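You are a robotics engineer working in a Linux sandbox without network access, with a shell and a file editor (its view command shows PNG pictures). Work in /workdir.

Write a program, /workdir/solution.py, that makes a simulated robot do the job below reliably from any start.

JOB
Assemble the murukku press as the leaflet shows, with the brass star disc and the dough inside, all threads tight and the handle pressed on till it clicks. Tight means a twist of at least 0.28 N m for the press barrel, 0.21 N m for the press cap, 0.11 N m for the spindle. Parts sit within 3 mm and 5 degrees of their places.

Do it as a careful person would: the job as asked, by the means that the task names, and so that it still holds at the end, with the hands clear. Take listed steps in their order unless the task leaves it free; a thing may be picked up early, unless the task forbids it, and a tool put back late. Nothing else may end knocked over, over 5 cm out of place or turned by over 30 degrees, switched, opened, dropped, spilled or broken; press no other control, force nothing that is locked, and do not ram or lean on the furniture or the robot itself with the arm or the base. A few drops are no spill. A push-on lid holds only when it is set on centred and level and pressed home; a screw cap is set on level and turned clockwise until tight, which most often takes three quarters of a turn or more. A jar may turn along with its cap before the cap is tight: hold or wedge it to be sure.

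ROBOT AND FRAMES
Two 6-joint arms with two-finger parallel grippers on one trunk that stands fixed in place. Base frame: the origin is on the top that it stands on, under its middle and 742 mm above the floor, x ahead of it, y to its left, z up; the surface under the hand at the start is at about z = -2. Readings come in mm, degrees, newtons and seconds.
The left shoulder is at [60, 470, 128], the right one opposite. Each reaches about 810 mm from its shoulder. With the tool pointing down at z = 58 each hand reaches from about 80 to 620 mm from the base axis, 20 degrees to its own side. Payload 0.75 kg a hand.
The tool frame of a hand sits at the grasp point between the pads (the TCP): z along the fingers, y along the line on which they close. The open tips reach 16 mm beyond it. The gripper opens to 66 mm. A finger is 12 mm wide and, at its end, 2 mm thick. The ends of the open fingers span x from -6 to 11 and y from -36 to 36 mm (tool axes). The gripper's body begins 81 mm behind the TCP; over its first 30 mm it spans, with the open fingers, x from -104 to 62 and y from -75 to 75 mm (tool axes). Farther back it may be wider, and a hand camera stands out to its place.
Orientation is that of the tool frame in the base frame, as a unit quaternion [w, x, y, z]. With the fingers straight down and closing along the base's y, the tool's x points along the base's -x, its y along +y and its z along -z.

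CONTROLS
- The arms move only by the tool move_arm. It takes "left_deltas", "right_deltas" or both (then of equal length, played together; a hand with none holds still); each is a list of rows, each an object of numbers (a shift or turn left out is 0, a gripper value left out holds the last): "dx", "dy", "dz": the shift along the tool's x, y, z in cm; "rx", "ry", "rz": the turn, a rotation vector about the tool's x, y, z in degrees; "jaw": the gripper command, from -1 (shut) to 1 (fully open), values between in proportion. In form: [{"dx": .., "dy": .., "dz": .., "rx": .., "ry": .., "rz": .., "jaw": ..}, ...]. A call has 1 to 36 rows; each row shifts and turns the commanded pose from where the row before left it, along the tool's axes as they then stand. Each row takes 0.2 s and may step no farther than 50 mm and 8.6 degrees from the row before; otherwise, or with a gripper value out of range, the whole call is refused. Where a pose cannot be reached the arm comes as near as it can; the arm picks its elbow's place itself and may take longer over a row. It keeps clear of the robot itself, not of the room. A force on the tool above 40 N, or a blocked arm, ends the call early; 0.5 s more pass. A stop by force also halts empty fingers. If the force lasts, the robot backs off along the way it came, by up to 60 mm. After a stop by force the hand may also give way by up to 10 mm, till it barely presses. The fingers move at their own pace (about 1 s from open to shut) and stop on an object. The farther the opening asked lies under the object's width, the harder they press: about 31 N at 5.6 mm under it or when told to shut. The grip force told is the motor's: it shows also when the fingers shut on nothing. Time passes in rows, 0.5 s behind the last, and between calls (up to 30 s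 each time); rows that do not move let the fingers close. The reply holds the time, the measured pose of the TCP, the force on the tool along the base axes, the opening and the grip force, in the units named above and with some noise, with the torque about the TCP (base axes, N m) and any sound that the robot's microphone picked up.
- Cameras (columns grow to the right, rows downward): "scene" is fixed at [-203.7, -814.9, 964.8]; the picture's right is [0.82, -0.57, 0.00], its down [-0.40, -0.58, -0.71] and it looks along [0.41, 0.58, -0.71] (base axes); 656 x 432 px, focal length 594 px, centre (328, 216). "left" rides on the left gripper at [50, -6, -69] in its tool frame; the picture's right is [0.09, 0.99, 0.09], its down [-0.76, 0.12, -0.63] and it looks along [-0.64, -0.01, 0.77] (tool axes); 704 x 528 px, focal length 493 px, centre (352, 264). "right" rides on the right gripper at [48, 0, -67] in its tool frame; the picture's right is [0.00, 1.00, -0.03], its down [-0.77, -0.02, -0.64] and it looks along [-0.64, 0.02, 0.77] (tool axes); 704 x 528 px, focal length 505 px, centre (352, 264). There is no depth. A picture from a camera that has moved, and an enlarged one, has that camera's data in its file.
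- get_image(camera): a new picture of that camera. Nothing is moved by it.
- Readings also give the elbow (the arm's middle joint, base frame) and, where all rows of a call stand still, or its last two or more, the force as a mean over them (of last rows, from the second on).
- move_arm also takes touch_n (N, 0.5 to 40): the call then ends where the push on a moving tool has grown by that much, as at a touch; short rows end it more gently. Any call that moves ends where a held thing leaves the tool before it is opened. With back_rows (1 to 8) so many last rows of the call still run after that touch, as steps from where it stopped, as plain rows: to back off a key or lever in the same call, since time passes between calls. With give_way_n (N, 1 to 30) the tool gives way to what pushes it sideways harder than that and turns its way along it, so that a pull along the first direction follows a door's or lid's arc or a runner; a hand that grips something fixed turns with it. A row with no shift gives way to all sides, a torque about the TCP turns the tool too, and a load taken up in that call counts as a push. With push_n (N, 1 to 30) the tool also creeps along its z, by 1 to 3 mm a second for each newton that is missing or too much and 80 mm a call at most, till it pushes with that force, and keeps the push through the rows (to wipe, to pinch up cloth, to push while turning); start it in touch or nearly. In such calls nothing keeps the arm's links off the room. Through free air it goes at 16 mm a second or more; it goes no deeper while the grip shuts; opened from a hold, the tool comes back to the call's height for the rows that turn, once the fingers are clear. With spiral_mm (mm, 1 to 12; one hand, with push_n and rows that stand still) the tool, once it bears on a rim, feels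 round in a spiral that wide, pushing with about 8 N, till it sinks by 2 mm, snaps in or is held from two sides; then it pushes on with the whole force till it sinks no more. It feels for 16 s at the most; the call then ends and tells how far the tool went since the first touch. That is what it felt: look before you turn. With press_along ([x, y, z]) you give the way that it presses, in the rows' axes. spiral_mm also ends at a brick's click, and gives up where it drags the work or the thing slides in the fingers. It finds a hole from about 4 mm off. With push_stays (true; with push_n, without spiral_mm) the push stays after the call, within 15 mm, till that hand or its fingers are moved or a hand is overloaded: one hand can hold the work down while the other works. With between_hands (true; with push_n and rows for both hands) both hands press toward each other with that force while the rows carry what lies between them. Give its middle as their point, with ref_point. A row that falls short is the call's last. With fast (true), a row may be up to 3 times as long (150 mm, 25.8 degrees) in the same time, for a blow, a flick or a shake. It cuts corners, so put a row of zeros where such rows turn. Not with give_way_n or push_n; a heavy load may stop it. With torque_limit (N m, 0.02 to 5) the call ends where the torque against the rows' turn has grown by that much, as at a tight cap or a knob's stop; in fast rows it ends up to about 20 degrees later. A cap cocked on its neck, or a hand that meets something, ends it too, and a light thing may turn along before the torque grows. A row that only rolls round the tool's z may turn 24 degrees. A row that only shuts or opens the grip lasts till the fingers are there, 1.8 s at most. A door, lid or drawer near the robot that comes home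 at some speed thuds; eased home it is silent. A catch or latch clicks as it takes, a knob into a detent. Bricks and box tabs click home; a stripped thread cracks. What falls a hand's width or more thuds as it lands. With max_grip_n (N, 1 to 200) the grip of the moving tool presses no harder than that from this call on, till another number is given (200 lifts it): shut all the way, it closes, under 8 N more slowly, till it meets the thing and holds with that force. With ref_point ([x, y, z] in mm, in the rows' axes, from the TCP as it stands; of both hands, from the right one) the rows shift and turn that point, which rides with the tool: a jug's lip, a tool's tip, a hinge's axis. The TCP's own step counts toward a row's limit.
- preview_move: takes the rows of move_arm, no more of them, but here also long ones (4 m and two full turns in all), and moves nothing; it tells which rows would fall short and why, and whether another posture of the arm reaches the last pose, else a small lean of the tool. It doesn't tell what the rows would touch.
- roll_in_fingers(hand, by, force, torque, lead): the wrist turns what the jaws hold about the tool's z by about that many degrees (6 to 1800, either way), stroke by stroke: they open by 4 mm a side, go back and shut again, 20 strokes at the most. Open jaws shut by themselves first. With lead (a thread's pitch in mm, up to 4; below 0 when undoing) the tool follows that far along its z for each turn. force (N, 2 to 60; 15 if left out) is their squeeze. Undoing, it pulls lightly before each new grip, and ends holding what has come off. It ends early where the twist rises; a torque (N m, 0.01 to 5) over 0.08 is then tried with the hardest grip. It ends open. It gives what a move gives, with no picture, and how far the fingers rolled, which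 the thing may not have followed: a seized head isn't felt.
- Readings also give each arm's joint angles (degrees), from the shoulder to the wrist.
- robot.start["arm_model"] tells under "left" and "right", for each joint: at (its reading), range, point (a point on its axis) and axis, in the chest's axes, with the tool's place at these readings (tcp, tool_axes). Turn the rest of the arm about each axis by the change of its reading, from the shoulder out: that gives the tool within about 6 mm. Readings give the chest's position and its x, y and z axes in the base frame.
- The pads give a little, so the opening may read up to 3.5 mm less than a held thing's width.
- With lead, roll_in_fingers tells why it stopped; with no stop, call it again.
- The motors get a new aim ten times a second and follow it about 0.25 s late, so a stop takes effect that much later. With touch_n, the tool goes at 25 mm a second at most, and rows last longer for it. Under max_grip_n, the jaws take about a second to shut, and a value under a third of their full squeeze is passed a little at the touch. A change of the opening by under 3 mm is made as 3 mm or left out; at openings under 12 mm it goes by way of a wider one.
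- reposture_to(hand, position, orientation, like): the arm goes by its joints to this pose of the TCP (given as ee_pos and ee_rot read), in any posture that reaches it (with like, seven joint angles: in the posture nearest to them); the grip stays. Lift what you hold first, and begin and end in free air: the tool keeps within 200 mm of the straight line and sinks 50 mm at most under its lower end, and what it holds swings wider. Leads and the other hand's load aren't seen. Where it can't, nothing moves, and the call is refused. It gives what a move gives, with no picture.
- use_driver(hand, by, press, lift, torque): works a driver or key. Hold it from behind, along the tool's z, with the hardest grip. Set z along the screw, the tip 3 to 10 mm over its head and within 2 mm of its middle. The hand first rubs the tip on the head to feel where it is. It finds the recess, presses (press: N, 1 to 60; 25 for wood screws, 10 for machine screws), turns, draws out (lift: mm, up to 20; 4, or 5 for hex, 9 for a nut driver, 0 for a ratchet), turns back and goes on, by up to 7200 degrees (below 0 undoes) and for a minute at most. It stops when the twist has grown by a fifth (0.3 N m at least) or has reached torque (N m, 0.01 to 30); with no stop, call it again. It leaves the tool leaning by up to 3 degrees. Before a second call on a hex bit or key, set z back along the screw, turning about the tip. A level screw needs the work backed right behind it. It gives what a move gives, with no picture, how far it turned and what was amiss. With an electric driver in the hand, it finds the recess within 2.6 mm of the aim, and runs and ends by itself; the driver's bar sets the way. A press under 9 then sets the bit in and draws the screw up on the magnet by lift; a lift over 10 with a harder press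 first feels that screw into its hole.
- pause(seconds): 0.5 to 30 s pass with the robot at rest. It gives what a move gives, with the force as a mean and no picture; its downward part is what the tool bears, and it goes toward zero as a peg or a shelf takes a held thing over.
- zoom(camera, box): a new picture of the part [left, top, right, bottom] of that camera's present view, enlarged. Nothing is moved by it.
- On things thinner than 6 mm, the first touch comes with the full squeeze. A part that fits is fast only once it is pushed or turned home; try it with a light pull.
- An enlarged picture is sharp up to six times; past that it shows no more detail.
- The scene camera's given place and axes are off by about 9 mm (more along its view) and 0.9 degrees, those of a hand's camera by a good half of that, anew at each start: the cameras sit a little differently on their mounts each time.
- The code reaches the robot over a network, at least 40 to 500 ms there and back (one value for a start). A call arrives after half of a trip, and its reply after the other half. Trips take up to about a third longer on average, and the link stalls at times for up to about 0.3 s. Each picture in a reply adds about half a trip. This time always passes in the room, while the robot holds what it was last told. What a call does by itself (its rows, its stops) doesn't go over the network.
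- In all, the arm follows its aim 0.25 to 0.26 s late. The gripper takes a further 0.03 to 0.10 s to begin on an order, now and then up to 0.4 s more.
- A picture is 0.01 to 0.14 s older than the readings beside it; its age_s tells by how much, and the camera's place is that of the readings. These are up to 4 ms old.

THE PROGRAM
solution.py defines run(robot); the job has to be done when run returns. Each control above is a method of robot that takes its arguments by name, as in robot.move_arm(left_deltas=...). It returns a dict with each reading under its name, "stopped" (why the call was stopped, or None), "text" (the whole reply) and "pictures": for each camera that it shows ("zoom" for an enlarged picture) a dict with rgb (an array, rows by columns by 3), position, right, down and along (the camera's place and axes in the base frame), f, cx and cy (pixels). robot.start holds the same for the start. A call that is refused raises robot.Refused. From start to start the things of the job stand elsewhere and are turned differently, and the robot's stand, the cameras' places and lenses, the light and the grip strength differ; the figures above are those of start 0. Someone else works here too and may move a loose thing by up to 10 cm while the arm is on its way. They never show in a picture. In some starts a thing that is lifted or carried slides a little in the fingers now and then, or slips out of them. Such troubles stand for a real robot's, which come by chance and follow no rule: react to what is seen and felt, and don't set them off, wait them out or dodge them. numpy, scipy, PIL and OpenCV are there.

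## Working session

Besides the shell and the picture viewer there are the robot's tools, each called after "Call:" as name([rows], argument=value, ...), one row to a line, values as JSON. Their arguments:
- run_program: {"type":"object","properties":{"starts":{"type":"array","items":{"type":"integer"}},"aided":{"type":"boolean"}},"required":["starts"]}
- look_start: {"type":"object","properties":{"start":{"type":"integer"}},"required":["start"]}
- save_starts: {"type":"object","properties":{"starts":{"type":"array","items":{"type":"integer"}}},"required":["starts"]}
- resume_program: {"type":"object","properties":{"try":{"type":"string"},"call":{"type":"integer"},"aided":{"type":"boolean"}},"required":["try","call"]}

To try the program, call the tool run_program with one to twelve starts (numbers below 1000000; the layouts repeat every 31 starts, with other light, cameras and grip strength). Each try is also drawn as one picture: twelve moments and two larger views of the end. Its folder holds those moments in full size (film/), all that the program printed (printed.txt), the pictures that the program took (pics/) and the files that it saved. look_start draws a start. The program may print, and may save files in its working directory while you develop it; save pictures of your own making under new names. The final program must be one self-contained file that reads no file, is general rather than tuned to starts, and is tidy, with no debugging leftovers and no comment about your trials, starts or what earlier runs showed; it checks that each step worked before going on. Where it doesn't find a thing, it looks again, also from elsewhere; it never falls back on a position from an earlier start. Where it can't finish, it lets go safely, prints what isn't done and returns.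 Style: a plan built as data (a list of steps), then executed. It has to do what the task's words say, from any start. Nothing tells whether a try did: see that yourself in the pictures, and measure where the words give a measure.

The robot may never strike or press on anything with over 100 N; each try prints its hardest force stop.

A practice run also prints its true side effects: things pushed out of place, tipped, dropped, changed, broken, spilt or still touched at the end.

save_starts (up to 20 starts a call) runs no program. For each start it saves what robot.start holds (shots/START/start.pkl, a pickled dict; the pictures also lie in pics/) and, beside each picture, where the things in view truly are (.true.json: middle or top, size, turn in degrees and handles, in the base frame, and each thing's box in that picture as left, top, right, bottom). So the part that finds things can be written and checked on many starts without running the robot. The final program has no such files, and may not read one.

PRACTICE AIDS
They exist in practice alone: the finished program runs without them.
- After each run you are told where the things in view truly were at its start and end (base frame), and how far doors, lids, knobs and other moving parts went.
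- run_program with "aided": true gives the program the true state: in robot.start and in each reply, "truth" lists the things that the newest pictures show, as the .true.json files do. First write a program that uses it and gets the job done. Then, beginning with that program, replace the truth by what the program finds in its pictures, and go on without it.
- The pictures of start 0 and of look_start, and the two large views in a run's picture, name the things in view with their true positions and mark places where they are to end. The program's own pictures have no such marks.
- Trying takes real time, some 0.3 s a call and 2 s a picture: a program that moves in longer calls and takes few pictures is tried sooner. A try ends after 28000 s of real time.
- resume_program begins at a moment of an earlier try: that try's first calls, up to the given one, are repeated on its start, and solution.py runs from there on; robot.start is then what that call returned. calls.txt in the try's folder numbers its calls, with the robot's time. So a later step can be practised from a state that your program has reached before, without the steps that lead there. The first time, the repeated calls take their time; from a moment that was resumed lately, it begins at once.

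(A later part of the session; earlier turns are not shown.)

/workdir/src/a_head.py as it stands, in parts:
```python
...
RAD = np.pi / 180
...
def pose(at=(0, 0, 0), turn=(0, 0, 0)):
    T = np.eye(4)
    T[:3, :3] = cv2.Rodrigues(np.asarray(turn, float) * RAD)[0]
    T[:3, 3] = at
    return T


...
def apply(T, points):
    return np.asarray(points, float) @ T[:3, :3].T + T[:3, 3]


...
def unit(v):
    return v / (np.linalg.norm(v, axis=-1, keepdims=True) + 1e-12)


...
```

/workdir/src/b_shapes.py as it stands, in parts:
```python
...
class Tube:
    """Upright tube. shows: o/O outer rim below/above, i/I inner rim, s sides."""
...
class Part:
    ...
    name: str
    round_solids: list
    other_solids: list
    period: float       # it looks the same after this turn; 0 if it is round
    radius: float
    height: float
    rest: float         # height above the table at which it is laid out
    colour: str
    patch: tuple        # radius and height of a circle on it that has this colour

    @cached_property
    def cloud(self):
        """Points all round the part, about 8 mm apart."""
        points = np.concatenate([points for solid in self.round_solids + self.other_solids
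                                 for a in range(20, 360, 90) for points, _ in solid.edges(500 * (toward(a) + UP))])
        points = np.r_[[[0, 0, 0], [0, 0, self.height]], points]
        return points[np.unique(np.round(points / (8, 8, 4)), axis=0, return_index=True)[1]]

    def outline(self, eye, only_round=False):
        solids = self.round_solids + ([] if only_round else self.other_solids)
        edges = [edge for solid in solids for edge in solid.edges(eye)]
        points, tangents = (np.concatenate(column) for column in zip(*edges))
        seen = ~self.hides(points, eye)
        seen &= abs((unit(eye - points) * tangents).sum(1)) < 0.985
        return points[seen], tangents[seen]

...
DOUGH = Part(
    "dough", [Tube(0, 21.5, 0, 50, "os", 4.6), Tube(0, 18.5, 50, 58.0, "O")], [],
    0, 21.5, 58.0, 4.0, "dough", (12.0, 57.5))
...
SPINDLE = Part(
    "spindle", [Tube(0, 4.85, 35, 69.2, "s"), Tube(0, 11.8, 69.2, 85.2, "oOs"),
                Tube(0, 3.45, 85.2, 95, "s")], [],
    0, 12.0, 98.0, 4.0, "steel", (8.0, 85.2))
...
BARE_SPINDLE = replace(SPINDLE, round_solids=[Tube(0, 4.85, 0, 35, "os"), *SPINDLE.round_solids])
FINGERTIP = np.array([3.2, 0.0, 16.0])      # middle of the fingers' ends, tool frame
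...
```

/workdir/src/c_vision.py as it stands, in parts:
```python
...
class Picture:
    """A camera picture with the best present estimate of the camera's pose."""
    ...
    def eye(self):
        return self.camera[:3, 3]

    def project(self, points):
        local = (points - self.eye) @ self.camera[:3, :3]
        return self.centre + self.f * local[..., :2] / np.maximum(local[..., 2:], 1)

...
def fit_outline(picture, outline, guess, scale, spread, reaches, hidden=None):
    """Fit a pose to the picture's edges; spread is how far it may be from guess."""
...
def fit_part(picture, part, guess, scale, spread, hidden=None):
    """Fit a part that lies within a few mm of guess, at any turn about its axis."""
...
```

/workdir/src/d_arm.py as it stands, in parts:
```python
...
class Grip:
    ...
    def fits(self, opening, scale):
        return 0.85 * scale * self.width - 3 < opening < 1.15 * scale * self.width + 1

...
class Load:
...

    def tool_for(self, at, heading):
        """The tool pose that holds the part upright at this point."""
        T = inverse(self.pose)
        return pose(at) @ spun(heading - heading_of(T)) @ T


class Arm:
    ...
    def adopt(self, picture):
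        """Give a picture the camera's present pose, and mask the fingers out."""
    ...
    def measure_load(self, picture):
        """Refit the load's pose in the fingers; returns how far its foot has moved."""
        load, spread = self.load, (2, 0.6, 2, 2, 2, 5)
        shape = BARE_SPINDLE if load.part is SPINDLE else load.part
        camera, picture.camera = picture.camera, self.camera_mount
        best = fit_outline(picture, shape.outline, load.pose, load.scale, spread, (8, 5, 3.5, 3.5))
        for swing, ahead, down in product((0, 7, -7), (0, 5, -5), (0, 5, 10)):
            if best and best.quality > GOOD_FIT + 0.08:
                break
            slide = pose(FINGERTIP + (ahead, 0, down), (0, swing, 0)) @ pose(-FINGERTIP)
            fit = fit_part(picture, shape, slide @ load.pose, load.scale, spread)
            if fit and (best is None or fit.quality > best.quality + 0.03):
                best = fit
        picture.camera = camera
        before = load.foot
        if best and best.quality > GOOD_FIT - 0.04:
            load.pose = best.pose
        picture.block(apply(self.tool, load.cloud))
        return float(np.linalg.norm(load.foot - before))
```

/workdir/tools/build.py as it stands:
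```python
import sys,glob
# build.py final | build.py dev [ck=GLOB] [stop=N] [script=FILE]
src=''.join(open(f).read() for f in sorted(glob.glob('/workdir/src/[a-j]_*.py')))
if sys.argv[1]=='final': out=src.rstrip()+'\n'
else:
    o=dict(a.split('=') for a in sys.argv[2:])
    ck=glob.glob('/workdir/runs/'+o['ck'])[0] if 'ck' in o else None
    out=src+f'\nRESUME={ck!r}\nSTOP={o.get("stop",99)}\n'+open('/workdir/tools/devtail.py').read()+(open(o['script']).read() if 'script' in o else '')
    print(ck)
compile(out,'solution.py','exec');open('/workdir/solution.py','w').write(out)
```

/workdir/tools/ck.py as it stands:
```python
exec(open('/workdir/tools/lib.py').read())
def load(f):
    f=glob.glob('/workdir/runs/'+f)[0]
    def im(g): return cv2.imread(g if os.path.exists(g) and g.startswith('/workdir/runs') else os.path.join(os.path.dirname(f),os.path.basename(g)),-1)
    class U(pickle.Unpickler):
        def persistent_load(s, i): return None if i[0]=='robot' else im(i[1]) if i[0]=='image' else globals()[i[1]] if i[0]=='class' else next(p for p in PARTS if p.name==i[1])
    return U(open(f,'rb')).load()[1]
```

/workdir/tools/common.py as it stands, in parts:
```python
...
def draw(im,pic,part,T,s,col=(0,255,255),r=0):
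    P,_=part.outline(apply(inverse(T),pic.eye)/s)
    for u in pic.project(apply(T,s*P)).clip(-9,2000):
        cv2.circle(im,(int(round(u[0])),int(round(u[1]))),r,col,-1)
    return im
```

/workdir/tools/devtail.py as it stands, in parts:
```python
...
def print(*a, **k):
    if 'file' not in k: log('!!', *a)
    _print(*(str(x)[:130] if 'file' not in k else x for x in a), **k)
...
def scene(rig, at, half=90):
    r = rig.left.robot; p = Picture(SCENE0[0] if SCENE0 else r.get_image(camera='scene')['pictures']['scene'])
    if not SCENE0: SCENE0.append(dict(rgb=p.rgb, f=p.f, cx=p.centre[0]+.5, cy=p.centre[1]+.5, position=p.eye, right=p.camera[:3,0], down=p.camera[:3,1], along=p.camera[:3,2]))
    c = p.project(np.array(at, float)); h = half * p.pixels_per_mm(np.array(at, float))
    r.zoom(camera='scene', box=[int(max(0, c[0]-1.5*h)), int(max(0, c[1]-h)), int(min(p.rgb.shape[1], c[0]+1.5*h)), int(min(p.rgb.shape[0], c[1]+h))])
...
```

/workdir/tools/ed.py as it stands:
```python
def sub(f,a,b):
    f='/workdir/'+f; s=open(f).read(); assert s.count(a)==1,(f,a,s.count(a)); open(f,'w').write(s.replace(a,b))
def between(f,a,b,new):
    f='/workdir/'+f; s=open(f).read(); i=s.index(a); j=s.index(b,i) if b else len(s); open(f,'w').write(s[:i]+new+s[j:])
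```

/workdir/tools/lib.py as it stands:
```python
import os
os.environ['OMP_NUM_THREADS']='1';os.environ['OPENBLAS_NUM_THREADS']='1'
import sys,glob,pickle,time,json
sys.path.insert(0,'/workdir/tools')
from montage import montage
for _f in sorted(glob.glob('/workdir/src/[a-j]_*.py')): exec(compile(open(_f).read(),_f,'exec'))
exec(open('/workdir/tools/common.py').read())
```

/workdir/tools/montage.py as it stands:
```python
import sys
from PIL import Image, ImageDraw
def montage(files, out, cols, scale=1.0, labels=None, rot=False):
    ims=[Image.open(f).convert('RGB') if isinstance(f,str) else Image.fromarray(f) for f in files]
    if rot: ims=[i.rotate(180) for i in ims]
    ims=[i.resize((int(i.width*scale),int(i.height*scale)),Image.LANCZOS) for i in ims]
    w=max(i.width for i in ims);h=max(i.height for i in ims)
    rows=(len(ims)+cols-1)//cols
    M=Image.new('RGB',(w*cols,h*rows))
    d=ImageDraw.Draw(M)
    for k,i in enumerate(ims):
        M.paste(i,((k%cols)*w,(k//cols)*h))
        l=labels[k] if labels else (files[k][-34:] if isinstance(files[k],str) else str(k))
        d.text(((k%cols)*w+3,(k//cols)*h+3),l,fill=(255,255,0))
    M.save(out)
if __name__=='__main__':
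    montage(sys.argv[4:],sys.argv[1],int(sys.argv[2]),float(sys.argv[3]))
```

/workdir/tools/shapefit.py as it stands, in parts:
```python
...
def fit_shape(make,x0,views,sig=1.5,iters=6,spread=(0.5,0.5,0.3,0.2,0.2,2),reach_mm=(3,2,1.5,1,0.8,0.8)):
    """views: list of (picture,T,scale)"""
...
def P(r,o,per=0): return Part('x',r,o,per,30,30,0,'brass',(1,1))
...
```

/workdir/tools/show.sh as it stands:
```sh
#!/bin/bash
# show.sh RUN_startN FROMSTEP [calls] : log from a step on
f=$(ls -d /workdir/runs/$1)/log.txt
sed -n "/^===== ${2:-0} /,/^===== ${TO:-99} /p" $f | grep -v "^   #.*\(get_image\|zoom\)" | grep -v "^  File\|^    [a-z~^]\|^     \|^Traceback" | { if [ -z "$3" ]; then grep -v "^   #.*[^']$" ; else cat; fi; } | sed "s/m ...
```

View /workdir/tmp/a.png

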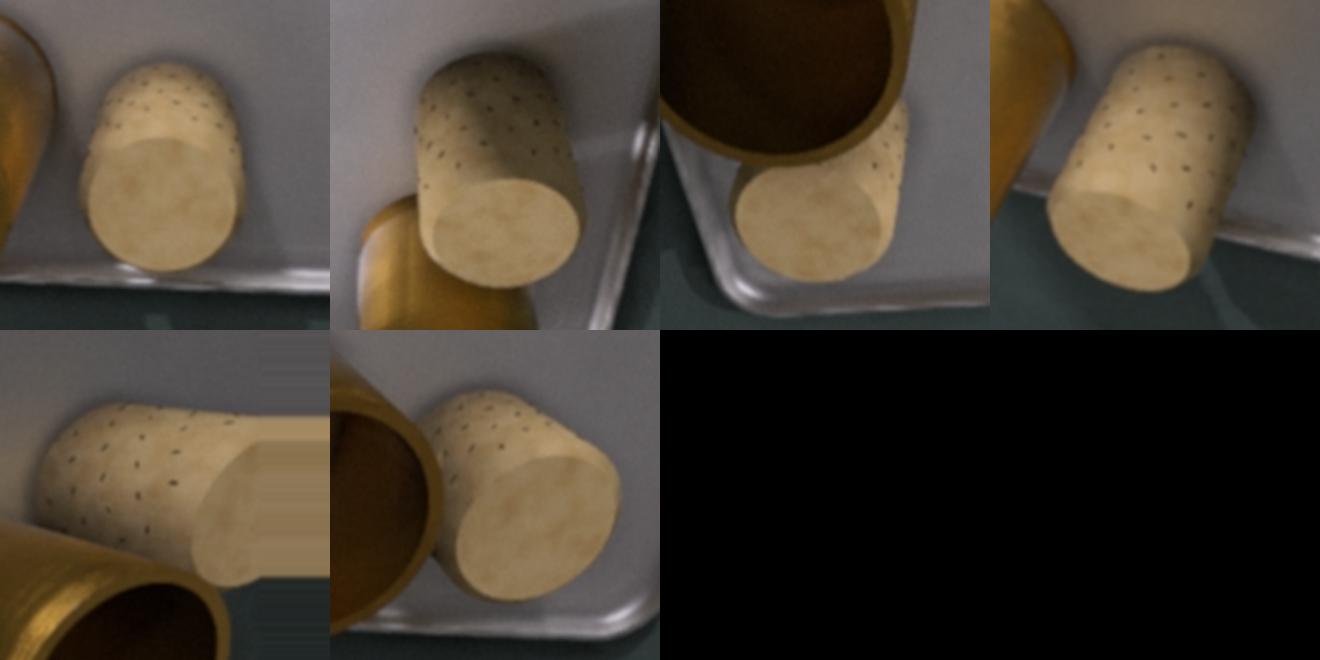

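```bash
cd /workdir && ls runs/030_start20/pics | tail -12; grep -n "^   #2[23]" runs/030_start20/log.txt | cut -c1-220; python tools/montage.py tmp/a.png 2 1 runs/030_start20/pics/230_left.png runs/030_start20/ov_0*_obs.jpg 2>/dev/null; ls runs/030_start20/ov* | tail -3
```

```text
130_left.json
130_left.png
136_left.json
136_left.png
219_left.json
219_left.png
223_left.json
223_left.png
230_left.json
230_left.png
234_left.json
234_left.png
33:   #22 t67 move_a {'right_deltas': 16} p[188.7, -291.7, 176.0] F[5.2, 6.9, 5.3] M[-0.25, 0.2, 0.04] o66.0 g0.1  
34:   #23 get_image {'camera': 'right'} 
runs/030_start20/ov_0190_obs.jpg
runs/030_start20/ov_0197_obs.jpg
runs/030_start20/ov_0200_obs.jpg
```

```bash
cd /workdir && grep -n "^   #\(18[89]\|19\|20\)[0-9]* " runs/030_start20/log.txt | tail -16| cut -c1-200; python tools/montage.py tmp/a.png 2 1 runs/030_start20/pics/230_left.png runs/030_start20/ov_0197_obs.jpg
```

```text
288:   #189 t340 move_a {'left_deltas': 28} p[350.0, 267.1, 112.9] F[10.7, -8.9, 0.4] M[0.28, 0.29, -0.04] o57.9 g0.0  
289:   #190 get_image {'camera': 'left'} 
291:   #191 t343 move_a {'left_deltas': 10} p[351.1, 269.0, 97.5] F[-10.3, 6.9, -2.2] M[-0.32, -0.33, 0.12] o57.9 g0.1  
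293:   #192 t345 move_a {'left_deltas': 7} p[350.8, 269.4, 71.0] F[2.1, -1.5, 6.1] M[0.2, 0.37, 0.03] o57.9 g0.0  
294:   #193 t346 move_a {'left_deltas': 2} p[350.6, 269.3, 68.2] F[-3.3, 0.3, 3.9] M[0.03, 0.08, -0.01] o57.9 g0.1  
296:   #194 t348 move_a {'left_deltas': 2, 'max_grip_n': 4.0} p[350.7, 269.3, 67.7] F[2.5, -2.2, 4.8] M[0.12, 0.26, 0.04] o43.2 g1.9  
297:   #195 t356 move_a {'left_deltas': 36} p[252.1, 25.3, 239.4] F[-9.9, 23.0, -14.4] M[-0.32, -0.28, 0.03] o40.2 g3.7  
298:   #196 t358 move_a {'left_deltas': 5} p[248.0, 13.4, 241.5] F[-10.6, 25.4, -15.1] M[-0.43, -0.06, -0.06] o40.2 g4.0  
299:   #197 get_image {'camera': 'left'} 
303:   #198 t360 move_a {'left_deltas': 2} p[247.9, 13.4, 241.0] F[1.9, -5.6, 3.8] M[0.26, 0.02, 0.02] o40.2 g3.4  
304:   #199 t362 move_a {'left_deltas': 10} p[245.9, 13.9, 246.6] F[1.9, -5.2, 4.2] M[-0.01, 0.1, -0.06] o40.2 g3.6  
305:   #200 get_image {'camera': 'left'} 
309:   #201 t364 move_a {'left_deltas': 2} p[246.2, 14.2, 246.7] F[-2.2, 6.7, -3.6] M[-0.44, -0.03, -0.06] o40.2 g3.2  
311:   #202 t365 move_a {'left_deltas': 2} p[245.9, 15.1, 249.3] F[-5.7, 16.3, -8.7] M[-0.47, -0.07, -0.06] o40.2 g4.2  
313:   #203 t366 move_a {'left_deltas': 2} p[245.6, 15.6, 249.2] F[-4.9, 14.8, -9.2] M[-0.47, -0.04, -0.05] o40.2 g4.1  
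316:   #204 t368 move_a {'left_deltas': 2, 'max_grip_n': 200.0} p[246.5, 15.2, 246.6] F[3.7, -11.5, 6.9] M[0.37, 0.29, 0.0] o66.0 g0.2  ['heard: thud']
```

View /workdir/tmp/a.png

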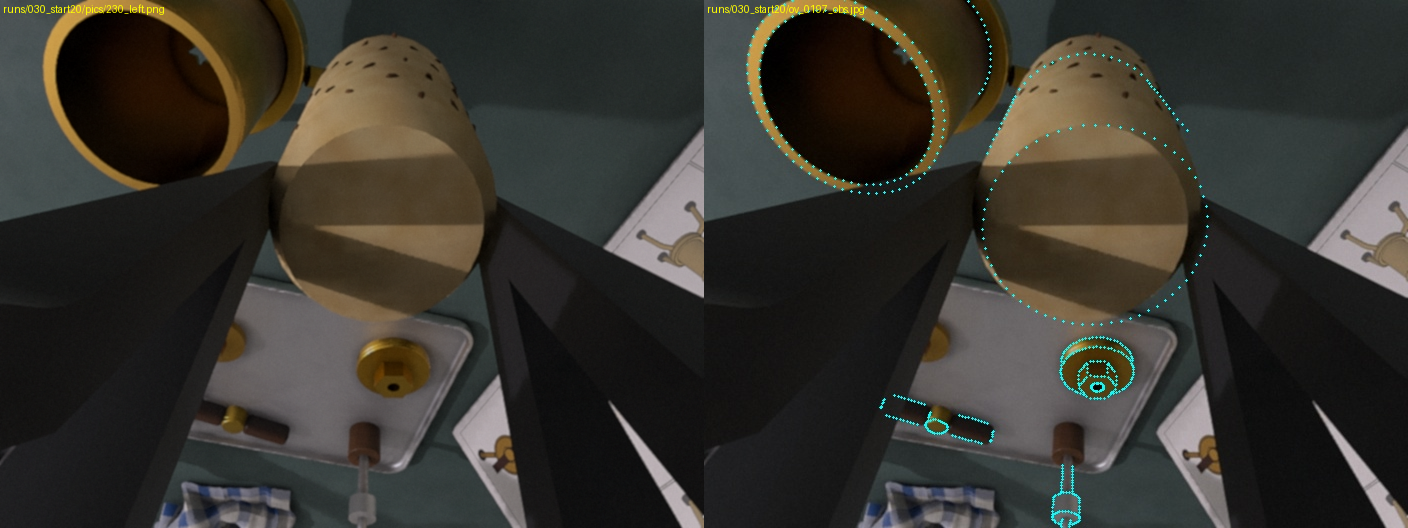

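```bash
cd /workdir && cat > tmp/df.py <<'E'
exec(open('/workdir/tools/ck.py').read())
exec(open('/workdir/tools/shapefit.py').read().split("if __name__")[0].split('\n',1)[1])
views=[]
for f in ['030_start20/ck*s4*','030_start2/ck*s0*','030_start0/ck*s0*','030_start4/ck*s0*']:
    rig=load(f); w=rig.world; pl=w.current[DOUGH]
    V=[(s.picture,pl.pose,w.scale) for s in pl.sightings]; views+=V
    fit_shape(lambda r,f,rt,h,r2,r3:P([Tube(0,r,0,20,'os',f),Tube(0,r2,20,35,'s'),Tube(0,r3,35,50,'s'),Tube(0,rt,50,h,'O')],[]),[21.5,4.6,18.5,58,21.5,21.5],V)
fit_shape(lambda r,f,rt,h,r2,r3:P([Tube(0,r,0,20,'os',f),Tube(0,r2,20,35,'s'),Tube(0,r3,35,50,'s'),Tube(0,rt,50,h,'O')],[]),[21.5,4.6,18.5,58,21.5,21.5],views)
fit_shape(lambda r,b,t,rt,h:P([Tube(0,r,b,t,'os'),Tube(0,rt,t,h,'O')],[]),[21.5,4,52,18.5,58],views)
rig=load('030_start20/ck*s4*'); w=rig.world; arm=rig.left
d=json.load(open('runs/030_start20/pics/230_left.json')); print({k:v for k,v in d.items() if k!='rgb'})
E
python tmp/df.py; python - <<'E'
import json,glob
for s in (20,2):
    f=glob.glob(f'/workdir/shots/{s}/pics/*scene.true.json')[0]
    for t in (lambda j: j if isinstance(j,list) else j.get('things',j))(json.load(open(f))):
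        if 'dough' in t['name'] or 'barrel' in t['name']: print(t)
E
```

```text
[21.55  4.65 18.62 57.82 21.53 21.58] +- [0.09 0.5  0.04 0.25 0.1  0.08] q 0.80 n 6 med 0.137 mm
[21.54  4.91 18.52 57.94 21.51 21.5 ] +- [0.09 0.54 0.04 0.29 0.1  0.09] q 0.94 n 5 med 0.078 mm
[21.48  4.88 18.5  57.95 21.42 21.47] +- [0.15 0.66 0.08 0.33 0.17 0.16] q 0.93 n 3 med 0.093 mm
[21.48  4.96 18.57 57.95 21.5  21.53] +- [0.11 0.59 0.06 0.32 0.12 0.1 ] q 0.88 n 3 med 0.109 mm
[21.54  4.91 18.56 57.92 21.51 21.53] +- [0.05 0.3  0.03 0.15 0.06 0.05] q 0.88 n 17 med 0.114 mm
[21.5   3.64 52.   18.55 57.95] +- [0.03 0.2  1.5  0.03 0.16] q 0.88 n 17 med 0.104 mm
{'position': [233.5, 53.3, 310.9], 'right': [0.9126, 0.4032, -0.068], 'down': [0.3756, -0.761, 0.5288], 'along': [0.1615, -0.5082, -0.846], 'f': 456.4, 'cx': 352.0, 'cy': 264.0, 'age_s': 0.051}
{'name': 'dough roll', 'centre': [348.0, 267.0, 33.0], 'size': [46.0, 46.0, 62.0], 'yaw': 6.0, 'tilt': 0, 'foot_top_z': [2.0, 65.0], 'box': [295, 152, 308, 174]}
{'name': 'press barrel', 'centre': [345.0, 200.0, 48.0], 'size': [60.0, 60.0, 91.0], 'yaw': -9.0, 'tilt': 0, 'foot_top_z': [2.0, 94.0], 'box': [301, 154, 321, 188]}
{'name': 'dough roll', 'centre': [367.0, 288.0, 24.0], 'size': [42.0, 42.0, 57.0], 'yaw': 29.0, 'tilt': 0, 'foot_top_z': [-5.0, 53.0], 'box': [282, 107, 301, 136]}
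{'name': 'press barrel', 'centre': [366.0, 183.0, 37.0], 'size': [55.0, 55.0, 84.0], 'yaw': -47.0, 'tilt': 0, 'foot_top_z': [-5.0, 79.0], 'box': [289, 115, 316, 162]}
```

```bash
cd /workdir && cat > tmp/df2.py <<'E'
exec(open('/workdir/tools/ck.py').read())
rig=load('030_start20/ck*s4*'); w=rig.world; arm=rig.left
out=[]
for n in (230,234):
    d=json.load(open(f'runs/030_start20/pics/{n}_left.json')); d['rgb']=cv2.imread(f'runs/030_start20/pics/{n}_left.png')[...,::-1]
    arm.opening=40.2
    p=arm.adopt(Picture(d)); p.camera=arm.camera_mount
    R=[]
    for down in (0,4,8,12,16):
      for sw in (-14,-7,0,7,14):
        g=pose(FINGERTIP + (0, 0, down), (0, sw, 0)) @ pose(-FINGERTIP)@pose((2.98,0.27,65.1),(0,180,0))
        f=fit_part(p,DOUGH,g,w.scale,(2,.6,2,2,2,5))
        if f: R.append((f.quality,down,sw,f))
    R.sort(key=lambda r:-r[0])
    for q,down,sw,f in R[:6]: print(round(q,2),down,sw,f.pose[:3,3],f.pose[:2,2]/RAD)
    im=p.rgb.copy(); draw(im,p,DOUGH,R[0][3].pose,w.scale,r=1); out.append(im[...,::-1])
cv2.imwrite('tmp/a.png',np.hstack(out))
E
python tmp/df2.py
```

```text
0.65 0 -14 [-9.25  0.22 64.57] [15.03 -1.18]
0.61 0 -7 [-2.33  0.59 68.37] [3.83 1.14]
0.5 4 0 [ 0.66 -0.16 69.8 ] [ 0.38 -0.12]
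0.47 12 0 [ 1.24 -0.27 75.94] [-1.15  0.1 ]
0.46 8 0 [-0.27  0.71 75.64] [-0.4   0.34]
0.46 0 0 [ 2.12  0.08 67.25] [0.07 0.81]
0.6 0 -7 [-2.25  0.69 68.43] [3.54 0.64]
0.54 0 -14 [-9.08  0.17 64.48] [14.91 -1.21]
0.52 4 -7 [-2.75  0.33 67.73] [5.27 0.19]
0.51 8 -14 [-9.15  0.27 70.15] [13.72 -0.16]
0.51 4 0 [ 0.28  0.08 69.73] [0.53 0.02]
0.49 0 0 [ 0.9  -0.03 67.95] [0.74 0.84]
```

View /workdir/tmp/a.png

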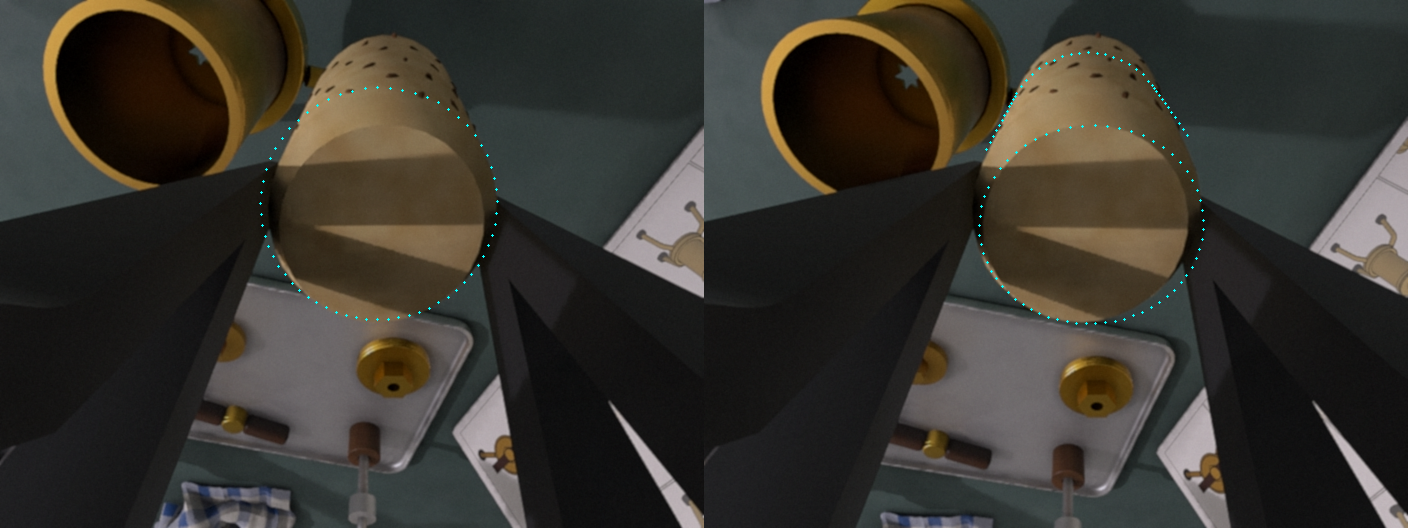

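```bash
cd /workdir && cat > tmp/df2.py <<'E'
exec(open('/workdir/tools/ck.py').read())
rig=load('030_start20/ck*s4*'); w=rig.world; arm=rig.left
out=[]
for n in (230,234):
    d=json.load(open(f'runs/030_start20/pics/{n}_left.json')); d['rgb']=cv2.imread(f'runs/030_start20/pics/{n}_left.png')[...,::-1]
    arm.opening=40.2
    p=arm.adopt(Picture(d)); p.camera=arm.camera_mount
    R=[]
    for sx,sy,sz in product((1,1.02,1.04),(0.88,.9,.92,.94),(1,1.03,1.06)):
        S=np.array([sx,sy,sz])
        def ol(eye,S=S):
            P,T=DOUGH.outline(eye/S); return P*S,unit(T*S)
        g=pose((2.98,0.27,65.1+30*(sz-1)),(0,180,0))
        f=fit_outline(p,ol,g,w.scale,(2,.6,2,2,2,5),(16,12,8,5,3.5,3.5))
        if f: R.append((f.quality,S,ol,f))
    R.sort(key=lambda r:-r[0])
    for q,S,ol,f in R[:6]: print(round(q,2),S,f.pose[:3,3],f.pose[:2,2]/RAD)
    im=p.rgb.copy()
    q,S,ol,f=R[0]
    for u in p.project(apply(f.pose,w.scale*f.points)): cv2.circle(im,(int(u[0]),int(u[1])),1,(0,255,255),-1)
    out.append(im[...,::-1])
cv2.imwrite('tmp/a.png',np.hstack(out))
E
python tmp/df2.py
```

```text
0.96 [1.02 0.92 1.06] [ 1.28  0.25 72.24] [0.14 0.01]
0.95 [1.04 0.9  1.  ] [ 1.6   0.02 68.51] [-0.28  0.13]
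0.94 [1.   0.88 1.03] [ 2.54 -0.05 68.39] [0.08 0.04]
0.94 [1.04 0.92 1.  ] [ 1.28  0.18 69.23] [-0.32  0.12]
0.94 [1.   0.88 1.06] [ 2.35  0.01 70.25] [ 0.23 -0.03]
0.94 [1.  0.9 1. ] [ 2.39  0.08 67.1 ] [-0.08  0.07]
0.94 [1.04 0.9  1.  ] [ 1.59 -0.01 68.43] [-0.24  0.13]
0.94 [1.   0.88 1.03] [ 2.52 -0.09 68.26] [0.12 0.04]
0.94 [1.04 0.92 1.  ] [ 1.28  0.15 69.1 ] [-0.3  0.1]
0.94 [1.   0.88 1.06] [ 2.31 -0.06 70.16] [0.28 0.02]
0.94 [1.02 0.9  1.06] [ 1.59  0.05 71.53] [0.17 0.05]
0.94 [1.   0.9  1.03] [ 2.23  0.08 68.83] [ 0.07 -0.03]
```

View /workdir/tmp/a.png

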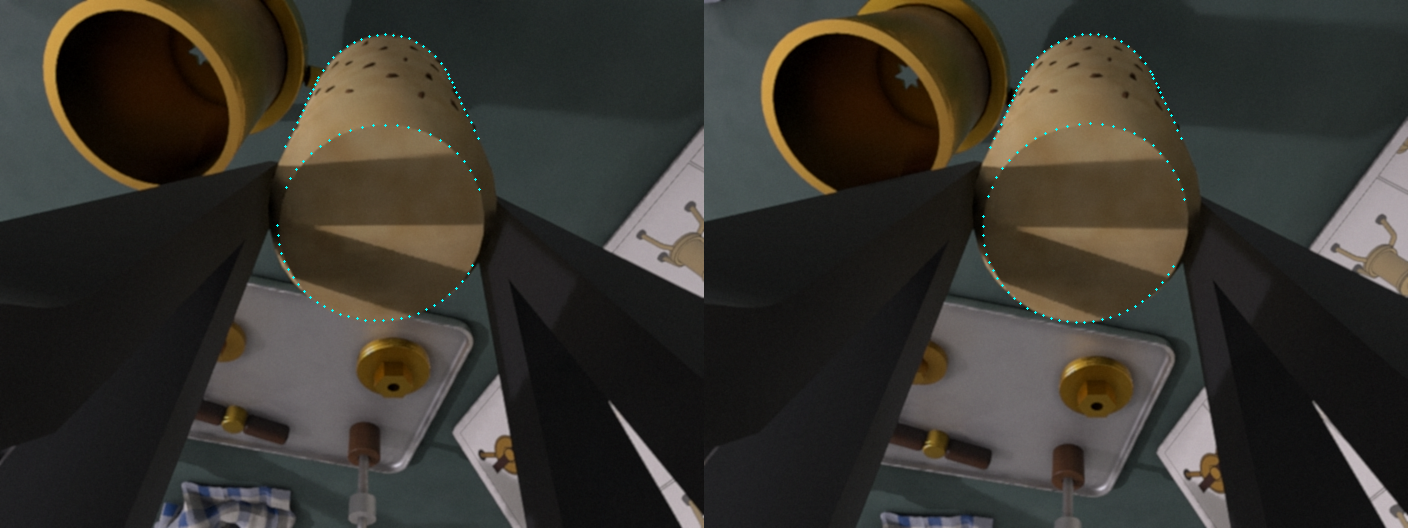

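```bash
cd /workdir && python - <<'E'
exec(open('tools/ed.py').read())
sub('src/b_shapes.py','''    patch: tuple        # radius and height of a circle on it that has this colour
''','''    patch: tuple        # radius and height of a circle on it that has this colour
    warp: np.ndarray = field(default_factory=lambda: np.eye(3))
''')
sub('src/b_shapes.py','''        solids = self.round_solids + ([] if only_round else self.other_solids)
''','''        eye = np.linalg.solve(self.warp, eye)
        solids = self.round_solids + ([] if only_round else self.other_solids)
''')
sub('src/b_shapes.py','''        return points[seen], tangents[seen]''','''        return points[seen] @ self.warp.T, tangents[seen] @ self.warp.T''')
sub('src/d_arm.py','''        shape = BARE_SPINDLE if load.part is SPINDLE else load.part
''','''        shape = load.shape(self.opening)
''')
sub('src/d_arm.py','''    def tool_for(self, at, heading):''','''    def shape(self, opening):
        """What the part looks like between fingers this far apart."""
        if self.part is DOUGH:
            across, squash = self.pose[1, :3], 1 - opening / (self.scale * self.grip.width)
            return replace(DOUGH, warp=np.eye(3) - np.clip(squash, 0, 0.3) * np.outer(across, across))
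        return BARE_SPINDLE if self.part is SPINDLE else self.part

    def tool_for(self, at, heading):''')
sub('src/d_arm.py','''        return 0.85 * scale * self.width - 3 <''','''        return 0.8 * scale * self.width - 3 <''')
E
python tools/build.py dev
```

```text
None
```

Call:
run_program(starts=[2,0,20,4], aided=true)

```text
start 2: the program ran to its end; ended at 639 s after 310 calls; force stops 0; side effects: none; picture: runs/031_start2/film.png
truly, at the start (base frame, mm): press tripod middle [351.0, -43.0, 29.0], turned -161.0 degrees; star disc middle [242.0, 211.0, 5.0], turned 101.0 degrees; dough roll middle [367.0, 288.0, 24.0], turned 29.0 degrees; piston middle [285.0, -291.0, 7.0], turned 103.0 degrees; press barrel middle [366.0, 183.0, 37.0], turned -47.0 degrees; press cap middle [419.0, -227.0, 9.0], turned 124.0 degrees; spindle middle [458.0, -344.0, 44.0], turned -40.0 degrees; wooden handle middle [320.0, -383.0, 4.0], turned -164.0 degrees; disc tray middle [315.0, 259.0, -2.0], turned -93.0 degrees; noodle disc middle [243.0, 313.0, 5.0], turned -93.0 degrees; murukku press leaflet middle [604.0, 23.0, 124.0], turned -84.0 degrees; spindle tray middle [373.0, -309.0, 8.0], turned -76.0 degrees
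truly, at the end (base frame, mm): press tripod middle [196.0, -33.0, 29.0], turned -121.0 degrees; piston middle [285.0, -291.0, 7.0], turned 103.0 degrees; press barrel middle [181.0, -24.0, 101.0], turned -69.0 degrees; press cap middle [419.0, -227.0, 9.0], turned 124.0 degrees; spindle middle [458.0, -344.0, 44.0], turned -40.0 degrees; wooden handle middle [320.0, -383.0, 4.0], turned -164.0 degrees; disc tray middle [315.0, 259.0, -2.0], turned -93.0 degrees; spindle tray middle [373.0, -309.0, 8.0], turned -76.0 degrees; napkin middle [359.0, -570.0, 14.0], its own corners [[359.0, -552.0, -8.0], [357.0, -671.0, 0.0], [395.0, -684.0, -8.0], [426.0, -448.0, -8.0]], 30% lying open
put the dough into the barrel: the dough is not to be seen
put the dough into the barrel: the dough is not to be seen
put the dough into the barrel: the dough is not to be seen
put the dough into the barrel: the dough is not to be seen
Not done: put the dough into the barrel

start 0: the program ran to its end; ended at 933 s after 413 calls; force stops 3, the hardest at 40 N; side effects: none; picture: runs/031_start0/film.png
truly, at the start (base frame, mm): press tripod middle [327.0, -34.0, 33.0], turned -82.0 degrees; star disc middle [309.0, 179.0, 12.0], turned -117.0 degrees; dough roll middle [423.0, 260.0, 29.0], turned 95.0 degrees; piston middle [220.0, -301.0, 13.0], turned 76.0 degrees; press barrel middle [435.0, 182.0, 41.0], turned 63.0 degrees; press cap middle [393.0, -322.0, 14.0], turned 6.0 degrees; spindle middle [354.0, -408.0, 47.0], turned 29.0 degrees; wooden handle middle [257.0, -385.0, 10.0], turned 164.0 degrees; disc tray middle [380.0, 222.0, 4.0], turned -97.0 degrees; noodle disc middle [316.0, 280.0, 12.0], turned -97.0 degrees; spindle tray middle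 [303.0, -367.0, 13.0], turned -97.0 degrees; murukku press leaflet middle [626.0, -109.0, 130.0], turned -94.0 degrees
truly, at the end (base frame, mm): press tripod middle [208.0, -4.0, 33.0], turned -94.0 degrees; dough roll middle [191.0, -4.0, 88.0], turned 60.0 degrees; piston middle [220.0, -301.0, 13.0], turned 76.0 degrees; press barrel middle [191.0, -3.0, 101.0], turned -173.0 degrees; press cap middle [393.0, -322.0, 14.0], turned 6.0 degrees; spindle middle [354.0, -408.0, 47.0], turned 29.0 degrees; wooden handle middle [257.0, -385.0, 10.0], turned 164.0 degrees; noodle disc middle [316.0, 280.0, 12.0], turned -97.0 degrees; spindle tray middle [303.0, -367.0, 13.0], turned -97.0 degrees; disc tray middle [380.0, 222.0, 4.0], turned -97.0 degrees; napkin middle [293.0, -615.0, 21.0], its own corners [[296.0, -596.0, -2.0], [274.0, -713.0, 6.0], [309.0, -733.0, -2.0], [380.0, -505.0, -2.0]], 30% lying open
set the barrel into the ring: the barrel does not sit right
put the dough into the barrel: the dough is not to be seen
put the dough into the barrel: stopped in row 7 (left hand): the force on the tool passed its limit at 40 N (the readings are from
put the dough into the barrel: the dough is not to be seen
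put the dough into the barrel: stopped in row 15 (left hand): the force on the tool passed its limit at 40 N (the readings are fro
Not done: put the dough into the barrel

start 20: the program ran to its end; ended at 852 s after 395 calls; force stops 0; side effects: none; picture: runs/031_start20/film.png
truly, at the start (base frame, mm): press tripod middle [369.0, -39.0, 40.0], turned -173.0 degrees; star disc middle [201.0, 182.0, 12.0], turned 109.0 degrees; dough roll middle [348.0, 267.0, 33.0], turned 6.0 degrees; piston middle [210.0, -281.0, 15.0], turned -173.0 degrees; press barrel middle [345.0, 200.0, 48.0], turned -9.0 degrees; press cap middle [371.0, -246.0, 17.0], turned -65.0 degrees; spindle middle [389.0, -355.0, 55.0], turned 156.0 degrees; wooden handle middle [253.0, -386.0, 12.0], turned 179.0 degrees; disc tray middle [268.0, 235.0, 4.0], turned -84.0 degrees; murukku press leaflet middle [560.0, -100.0, 131.0], turned -87.0 degrees; spindle tray middle [300.0, -310.0, 16.0], turned -81.0 degrees; noodle disc middle [189.0, 274.0, 12.0], turned -84.0 degrees
truly, at the end (base frame, mm): press tripod middle [169.0, -38.0, 40.0], turned 153.0 degrees; dough roll middle [178.0, -19.0, 103.0], turned -31.0 degrees; piston middle [209.0, -282.0, 15.0], turned -175.0 degrees; press barrel middle [178.0, -21.0, 118.0], turned 3.0 degrees; press cap middle [371.0, -246.0, 17.0], turned -65.0 degrees; spindle middle [389.0, -355.0, 55.0], turned 156.0 degrees; wooden handle middle [253.0, -386.0, 12.0], turned 179.0 degrees; noodle disc middle [189.0, 274.0, 12.0], turned -84.0 degrees; spindle tray middle [300.0, -310.0, 16.0], turned -81.0 degrees; disc tray middle [268.0, 235.0, 4.0], turned -84.0 degrees; napkin middle [279.0, -629.0,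 21.0], its own corners [[280.0, -610.0, -1.0], [269.0, -729.0, 6.0], [306.0, -745.0, -1.0], [354.0, -512.0, -1.0]], 30% lying open; murukku press leaflet middle [560.0, -100.0, 131.0], turned -87.0 degrees
put the dough into the barrel: the dough is not to be seen
put the dough into the barrel: the dough is not to be seen
put the dough into the barrel: the dough is not to be seen
lay the piston on the dough: the barrel is not to be seen
lay the piston on the dough: the barrel is not to be seen
lay the piston on the dough: the barrel is not to be seen
lay the piston on the dough: the barrel is not to be seen
Not done: lay the piston on the dough

start 4: the program ran to its end; ended at 178 s after 59 calls; force stops 6, the hardest at 40 N; side effects: none; picture: runs/031_start4/film.png
truly, at the start (base frame, mm): press tripod middle [414.0, 16.0, 39.0], turned 159.0 degrees; star disc middle [295.0, 317.0, 10.0], turned -117.0 degrees; dough roll middle [438.0, 355.0, 32.0], turned -128.0 degrees; piston middle [220.0, -182.0, 15.0], turned -51.0 degrees; press barrel middle [425.0, 256.0, 47.0], turned -96.0 degrees; press cap middle [406.0, -185.0, 16.0], turned -42.0 degrees; spindle middle [368.0, -309.0, 54.0], turned -69.0 degrees; wooden handle middle [255.0, -295.0, 11.0], turned 153.0 degrees; spindle tray middle [321.0, -241.0, 16.0], turned -96.0 degrees; disc tray middle [379.0, 348.0, 3.0], turned -107.0 degrees; noodle disc middle [328.0, 418.0, 10.0], turned -107.0 degrees; murukku press leaflet middle [633.0, 139.0, 130.0], turned -94.0 degrees
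truly, at the end (base frame, mm): press tripod middle [397.0, 16.0, 39.0], turned 158.0 degrees; star disc middle [295.0, 317.0, 10.0], turned -117.0 degrees; dough roll middle [438.0, 355.0, 32.0], turned -128.0 degrees; piston middle [220.0, -182.0, 15.0], turned -51.0 degrees; press barrel middle [425.0, 256.0, 47.0], turned -96.0 degrees; press cap middle [406.0, -185.0, 16.0], turned -42.0 degrees; spindle middle [368.0, -309.0, 54.0], turned -69.0 degrees; wooden handle middle [255.0, -295.0, 11.0], turned 153.0 degrees; noodle disc middle [328.0, 418.0, 10.0], turned -107.0 degrees; spindle tray middle [321.0, -241.0, 16.0], turned -96.0 degrees; disc tray middle [379.0, 348.0, 3.0], turned -107.0 degrees; napkin middle [294.0, -513.0, 20.0], its own corners [[296.0, -494.0, -2.0], [276.0, -612.0, 6.0], [311.0, -630.0, -2.0], [378.0, -402.0, -2.0]], 30% lying open
stand the tripod within reach: stopped in row 24 (left hand): the force on the tool passed its limit at 40 N (the readings are fro
stand the tripod within reach: stopped in row 20 (left hand): the force on the tool passed its limit at 40 N (the readings are fro
stand the tripod within reach: stopped in row 22 (left hand): the force on the tool passed its limit at 40 N (the readings are fro
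stand the tripod within reach: stopped in row 16 (left hand): the force on the tool passed its limit at 40 N (the readings are fro
Not done: stand the tripod within reach
```

```bash
cd /workdir && W=190 tools/show.sh 031_start4 1 c | head -60
```

```text
===== 1 stand the tripod within reach
 #30 t95 mv 18} p[239.6, -348.2, 209.5] F[7.0, 4.7, .3] M[0.04, .1, .01] o66.0 g0.1 
 #31 t97 mv 2, 'max_grip_n': 200.0} p[241.1, 333.5, 209.9] F[9.8, -7.0, 6.3] M[-.07, .02, -.06] o24.8 g0.2 
 #32 t104 mv 28} p[404.5, 53.4, 119.5] F[-17.9, 22.2, -7.1] M[-.39, -.21, .0] o24.8 g0.0 
 seen tripod:0.93/1.2 | cost 111.5 s 1.066 table -1.1 new [] .4s
 #34 t107 mv 10} p[434.0, 58.6, 111.5] F[-20.1, 21.2, -6.2] M[-.24, -.33, .03] o24.8 g0.0 
 #35 t109 mv 2} p[435.0, 60.1, 111.0] F[7.0, -7.3, 2.0] M[-.13, -.26, .05] o24.8 g0.0 
 settled 1 calls, miss [0.68 -.42 -.45 .24 .31 -.3 ]
 #36 t111 mv 6} p[433.9, 61.7, 85.9] F[17.5, -19.0, 6.1] M[0.35, .31, -.02] o24.8 g0.0 
 #37 t112 mv 2} p[433.8, 59.1, 87.8] F[-7.8, 8.9, -5.2] M[0.27, .15, -.05] o24.8 g0.1 
 #38 t113 mv 2} p[433.0, 60.6, 82.2] F[20.7, -22.5, 4.0] M[0.31, .22, -.04] o25.2 g0.9 
 #39 t114 mv 2} p[432.6, 60.9, 81.7] F[-1.9, .8, -8.5] M[-.43, -.34, .07] o25.5 g1.8 
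 #40 t116 mv 2} p[432.5, 60.8, 82.4] F[7.7, -10.5, -4.9] M[0.12, .09, .09] o25.2 g1.5 
 #41 t117 mv 2} p[435.0, 61.5, 87.4] F[7.7, -7.9, -4.2] M[0.1, .21, -.01] o24.8 g0.0 
 #42 t118 mv 2} p[435.1, 61.5, 87.4] F[-.4, 1.2, -6.6] M[-.13, -.05, .04] o24.8 g0.1 
 #43 t119 mv 2} p[434.0, 60.7, 87.5] F[-4.2, 5.3, -8.3] M[-.28, -.16, .01] o24.8 g0.0 
 settled 7 calls, miss [-.15 .05 -.45 .02 .1 .06]
 #44 t121 mv 2, 'max_grip_n': 200.0} p[434.2, 60.9, 87.5] F[1.0, .2, -.1] M[-.13, -.43, .11] o7.8 g32.7 
 #45 t123 mv 17} p[418.3, 59.5, 91.3] F[-22.0, 24.1, -13.2] M[-.16, -.37, .05] o7.8 g33.4 STOP:stopped in row 7 (left hand): the force on the tool passed its limit at 40 N (the readings are 
 #46 t124 mv 2} p[421.3, 58.8, 93.4] F[-20.7, 20.7, -13.2] M[0.04, -.29, .05] o7.8 g33.2 ['stops so far: 1, the hardest at 40 N']
 #47 t130 mv 36} p[431.9, 59.7, 107.7] F[-23.4, 25.4, -14.4] M[-.16, -.38, .05] o7.8 g33.1 STOP:stopped in row 24 (left hand): the force on the tool passed its limit at 40 N (the readings ar
!! stand the tripod within reach: stopped in row 24 (left hand): the force on the tool passed its limit at 40 N (the readings are from after the stop); the commanded pose is now the measured
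 #48 t131 mv 2} p[433.3, 58.7, 107.5] F[9.7, -10.2, -2.2] M[0.53, .09, .04] o7.8 g32.5 ['stops so far: 2, the hardest at 40 N']
 #49 t136 mv 36} p[420.2, 53.3, 99.2] F[-21.8, 22.4, -14.1] M[-.19, -.36, .05] o7.8 g32.9 STOP:stopped in row 20 (left hand): the force on the tool passed its limit at 40 N (the readings are
!! stand the tripod within reach: stopped in row 20 (left hand): the force on the tool passed its limit at 40 N (the readings are from after the stop); the commanded pose is now the measured
 #50 t137 mv 2} p[420.4, 53.2, 99.5] F[-8.6, 8.6, -10.3] M[0.53, .18, .03] o7.8 g32.9 ['stops so far: 3, the hardest at 40 N']
 #51 t142 mv 36} p[414.8, 50.6, 105.0] F[-5.0, 3.4, -4.0] M[0.19, -.02, -.02] o7.8 g33.2 STOP:stopped in row 22 (left hand): the force on the tool passed its limit at 40 N (the readings are 
!! stand the tripod within reach: stopped in row 22 (left hand): the force on the tool passed its limit at 40 N (the readings are from after the stop); the commanded pose is now the measured
 #52 t144 mv 2} p[416.6, 50.4, 105.1] F[4.7, -6.4, -3.2] M[0.55, .03, .01] o7.8 g32.9 ['stops so far: 4, the hardest at 40 N']
 #53 t148 mv 36} p[411.7, 49.3, 105.6] F[-7.8, 8.1, -6.3] M[-.18, -.26, .0] o7.8 g33.2 STOP:stopped in row 16 (left hand): the force on the tool passed its limit at 40 N (the readings are fr
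!! stand the tripod within reach: stopped in row 16 (left hand): the force on the tool passed its limit at 40 N (the readings are from after the stop); the commanded pose is now the measured
 #54 t149 mv 2} p[412.3, 49.2, 101.3] F[8.7, -10.6, -3.3] M[0.45, .0, .02] o7.8 g32.6 ['stops so far: 5, the hardest at 40 N']
!! Not done: stand the tripod within reach
GIVE UP
 #55 t154 mv 36} p[423.1, 55.9, 102.5] F[-17.3, 20.5, -11.3] M[-.24, -.37, -.03] o7.8 g33.6 STOP:stopped in row 24 (left hand): the force on the tool passed its limit at 40 N (the readings a
 #56 t156 mv 2, 'max_grip_n': 200.0} p[423.1, 55.9, 102.6] F[-8.3, 7.7, -3.2] M[0.02, -.02, .04] o66.0 g0.1 ['stops so far: 6, the hardest at 40 N']
 #57 t164 mv 36} p[419.7, 62.6, 121.8] F[16.2, -17.8, 6.6] M[0.36, .25, .03] o66.0 g0.1 ['stops so far: 6, the hardest at 40 N']
 #58 t172 mv 36} p[405.6, 81.7, 121.0] F[15.4, -17.9, 4.4] M[0.37, .27, .01] o66.0 g0.1 ['stops so far: 6, the hardest at 40 N']
 #59 t178 mv 24} p[238.5, 333.9, 213.0] F[6.7, -6.4, .0] M[-.23, -.39, .06] o66.0 g0.0 ['stops so far: 6, the hardest at 40 N']
```

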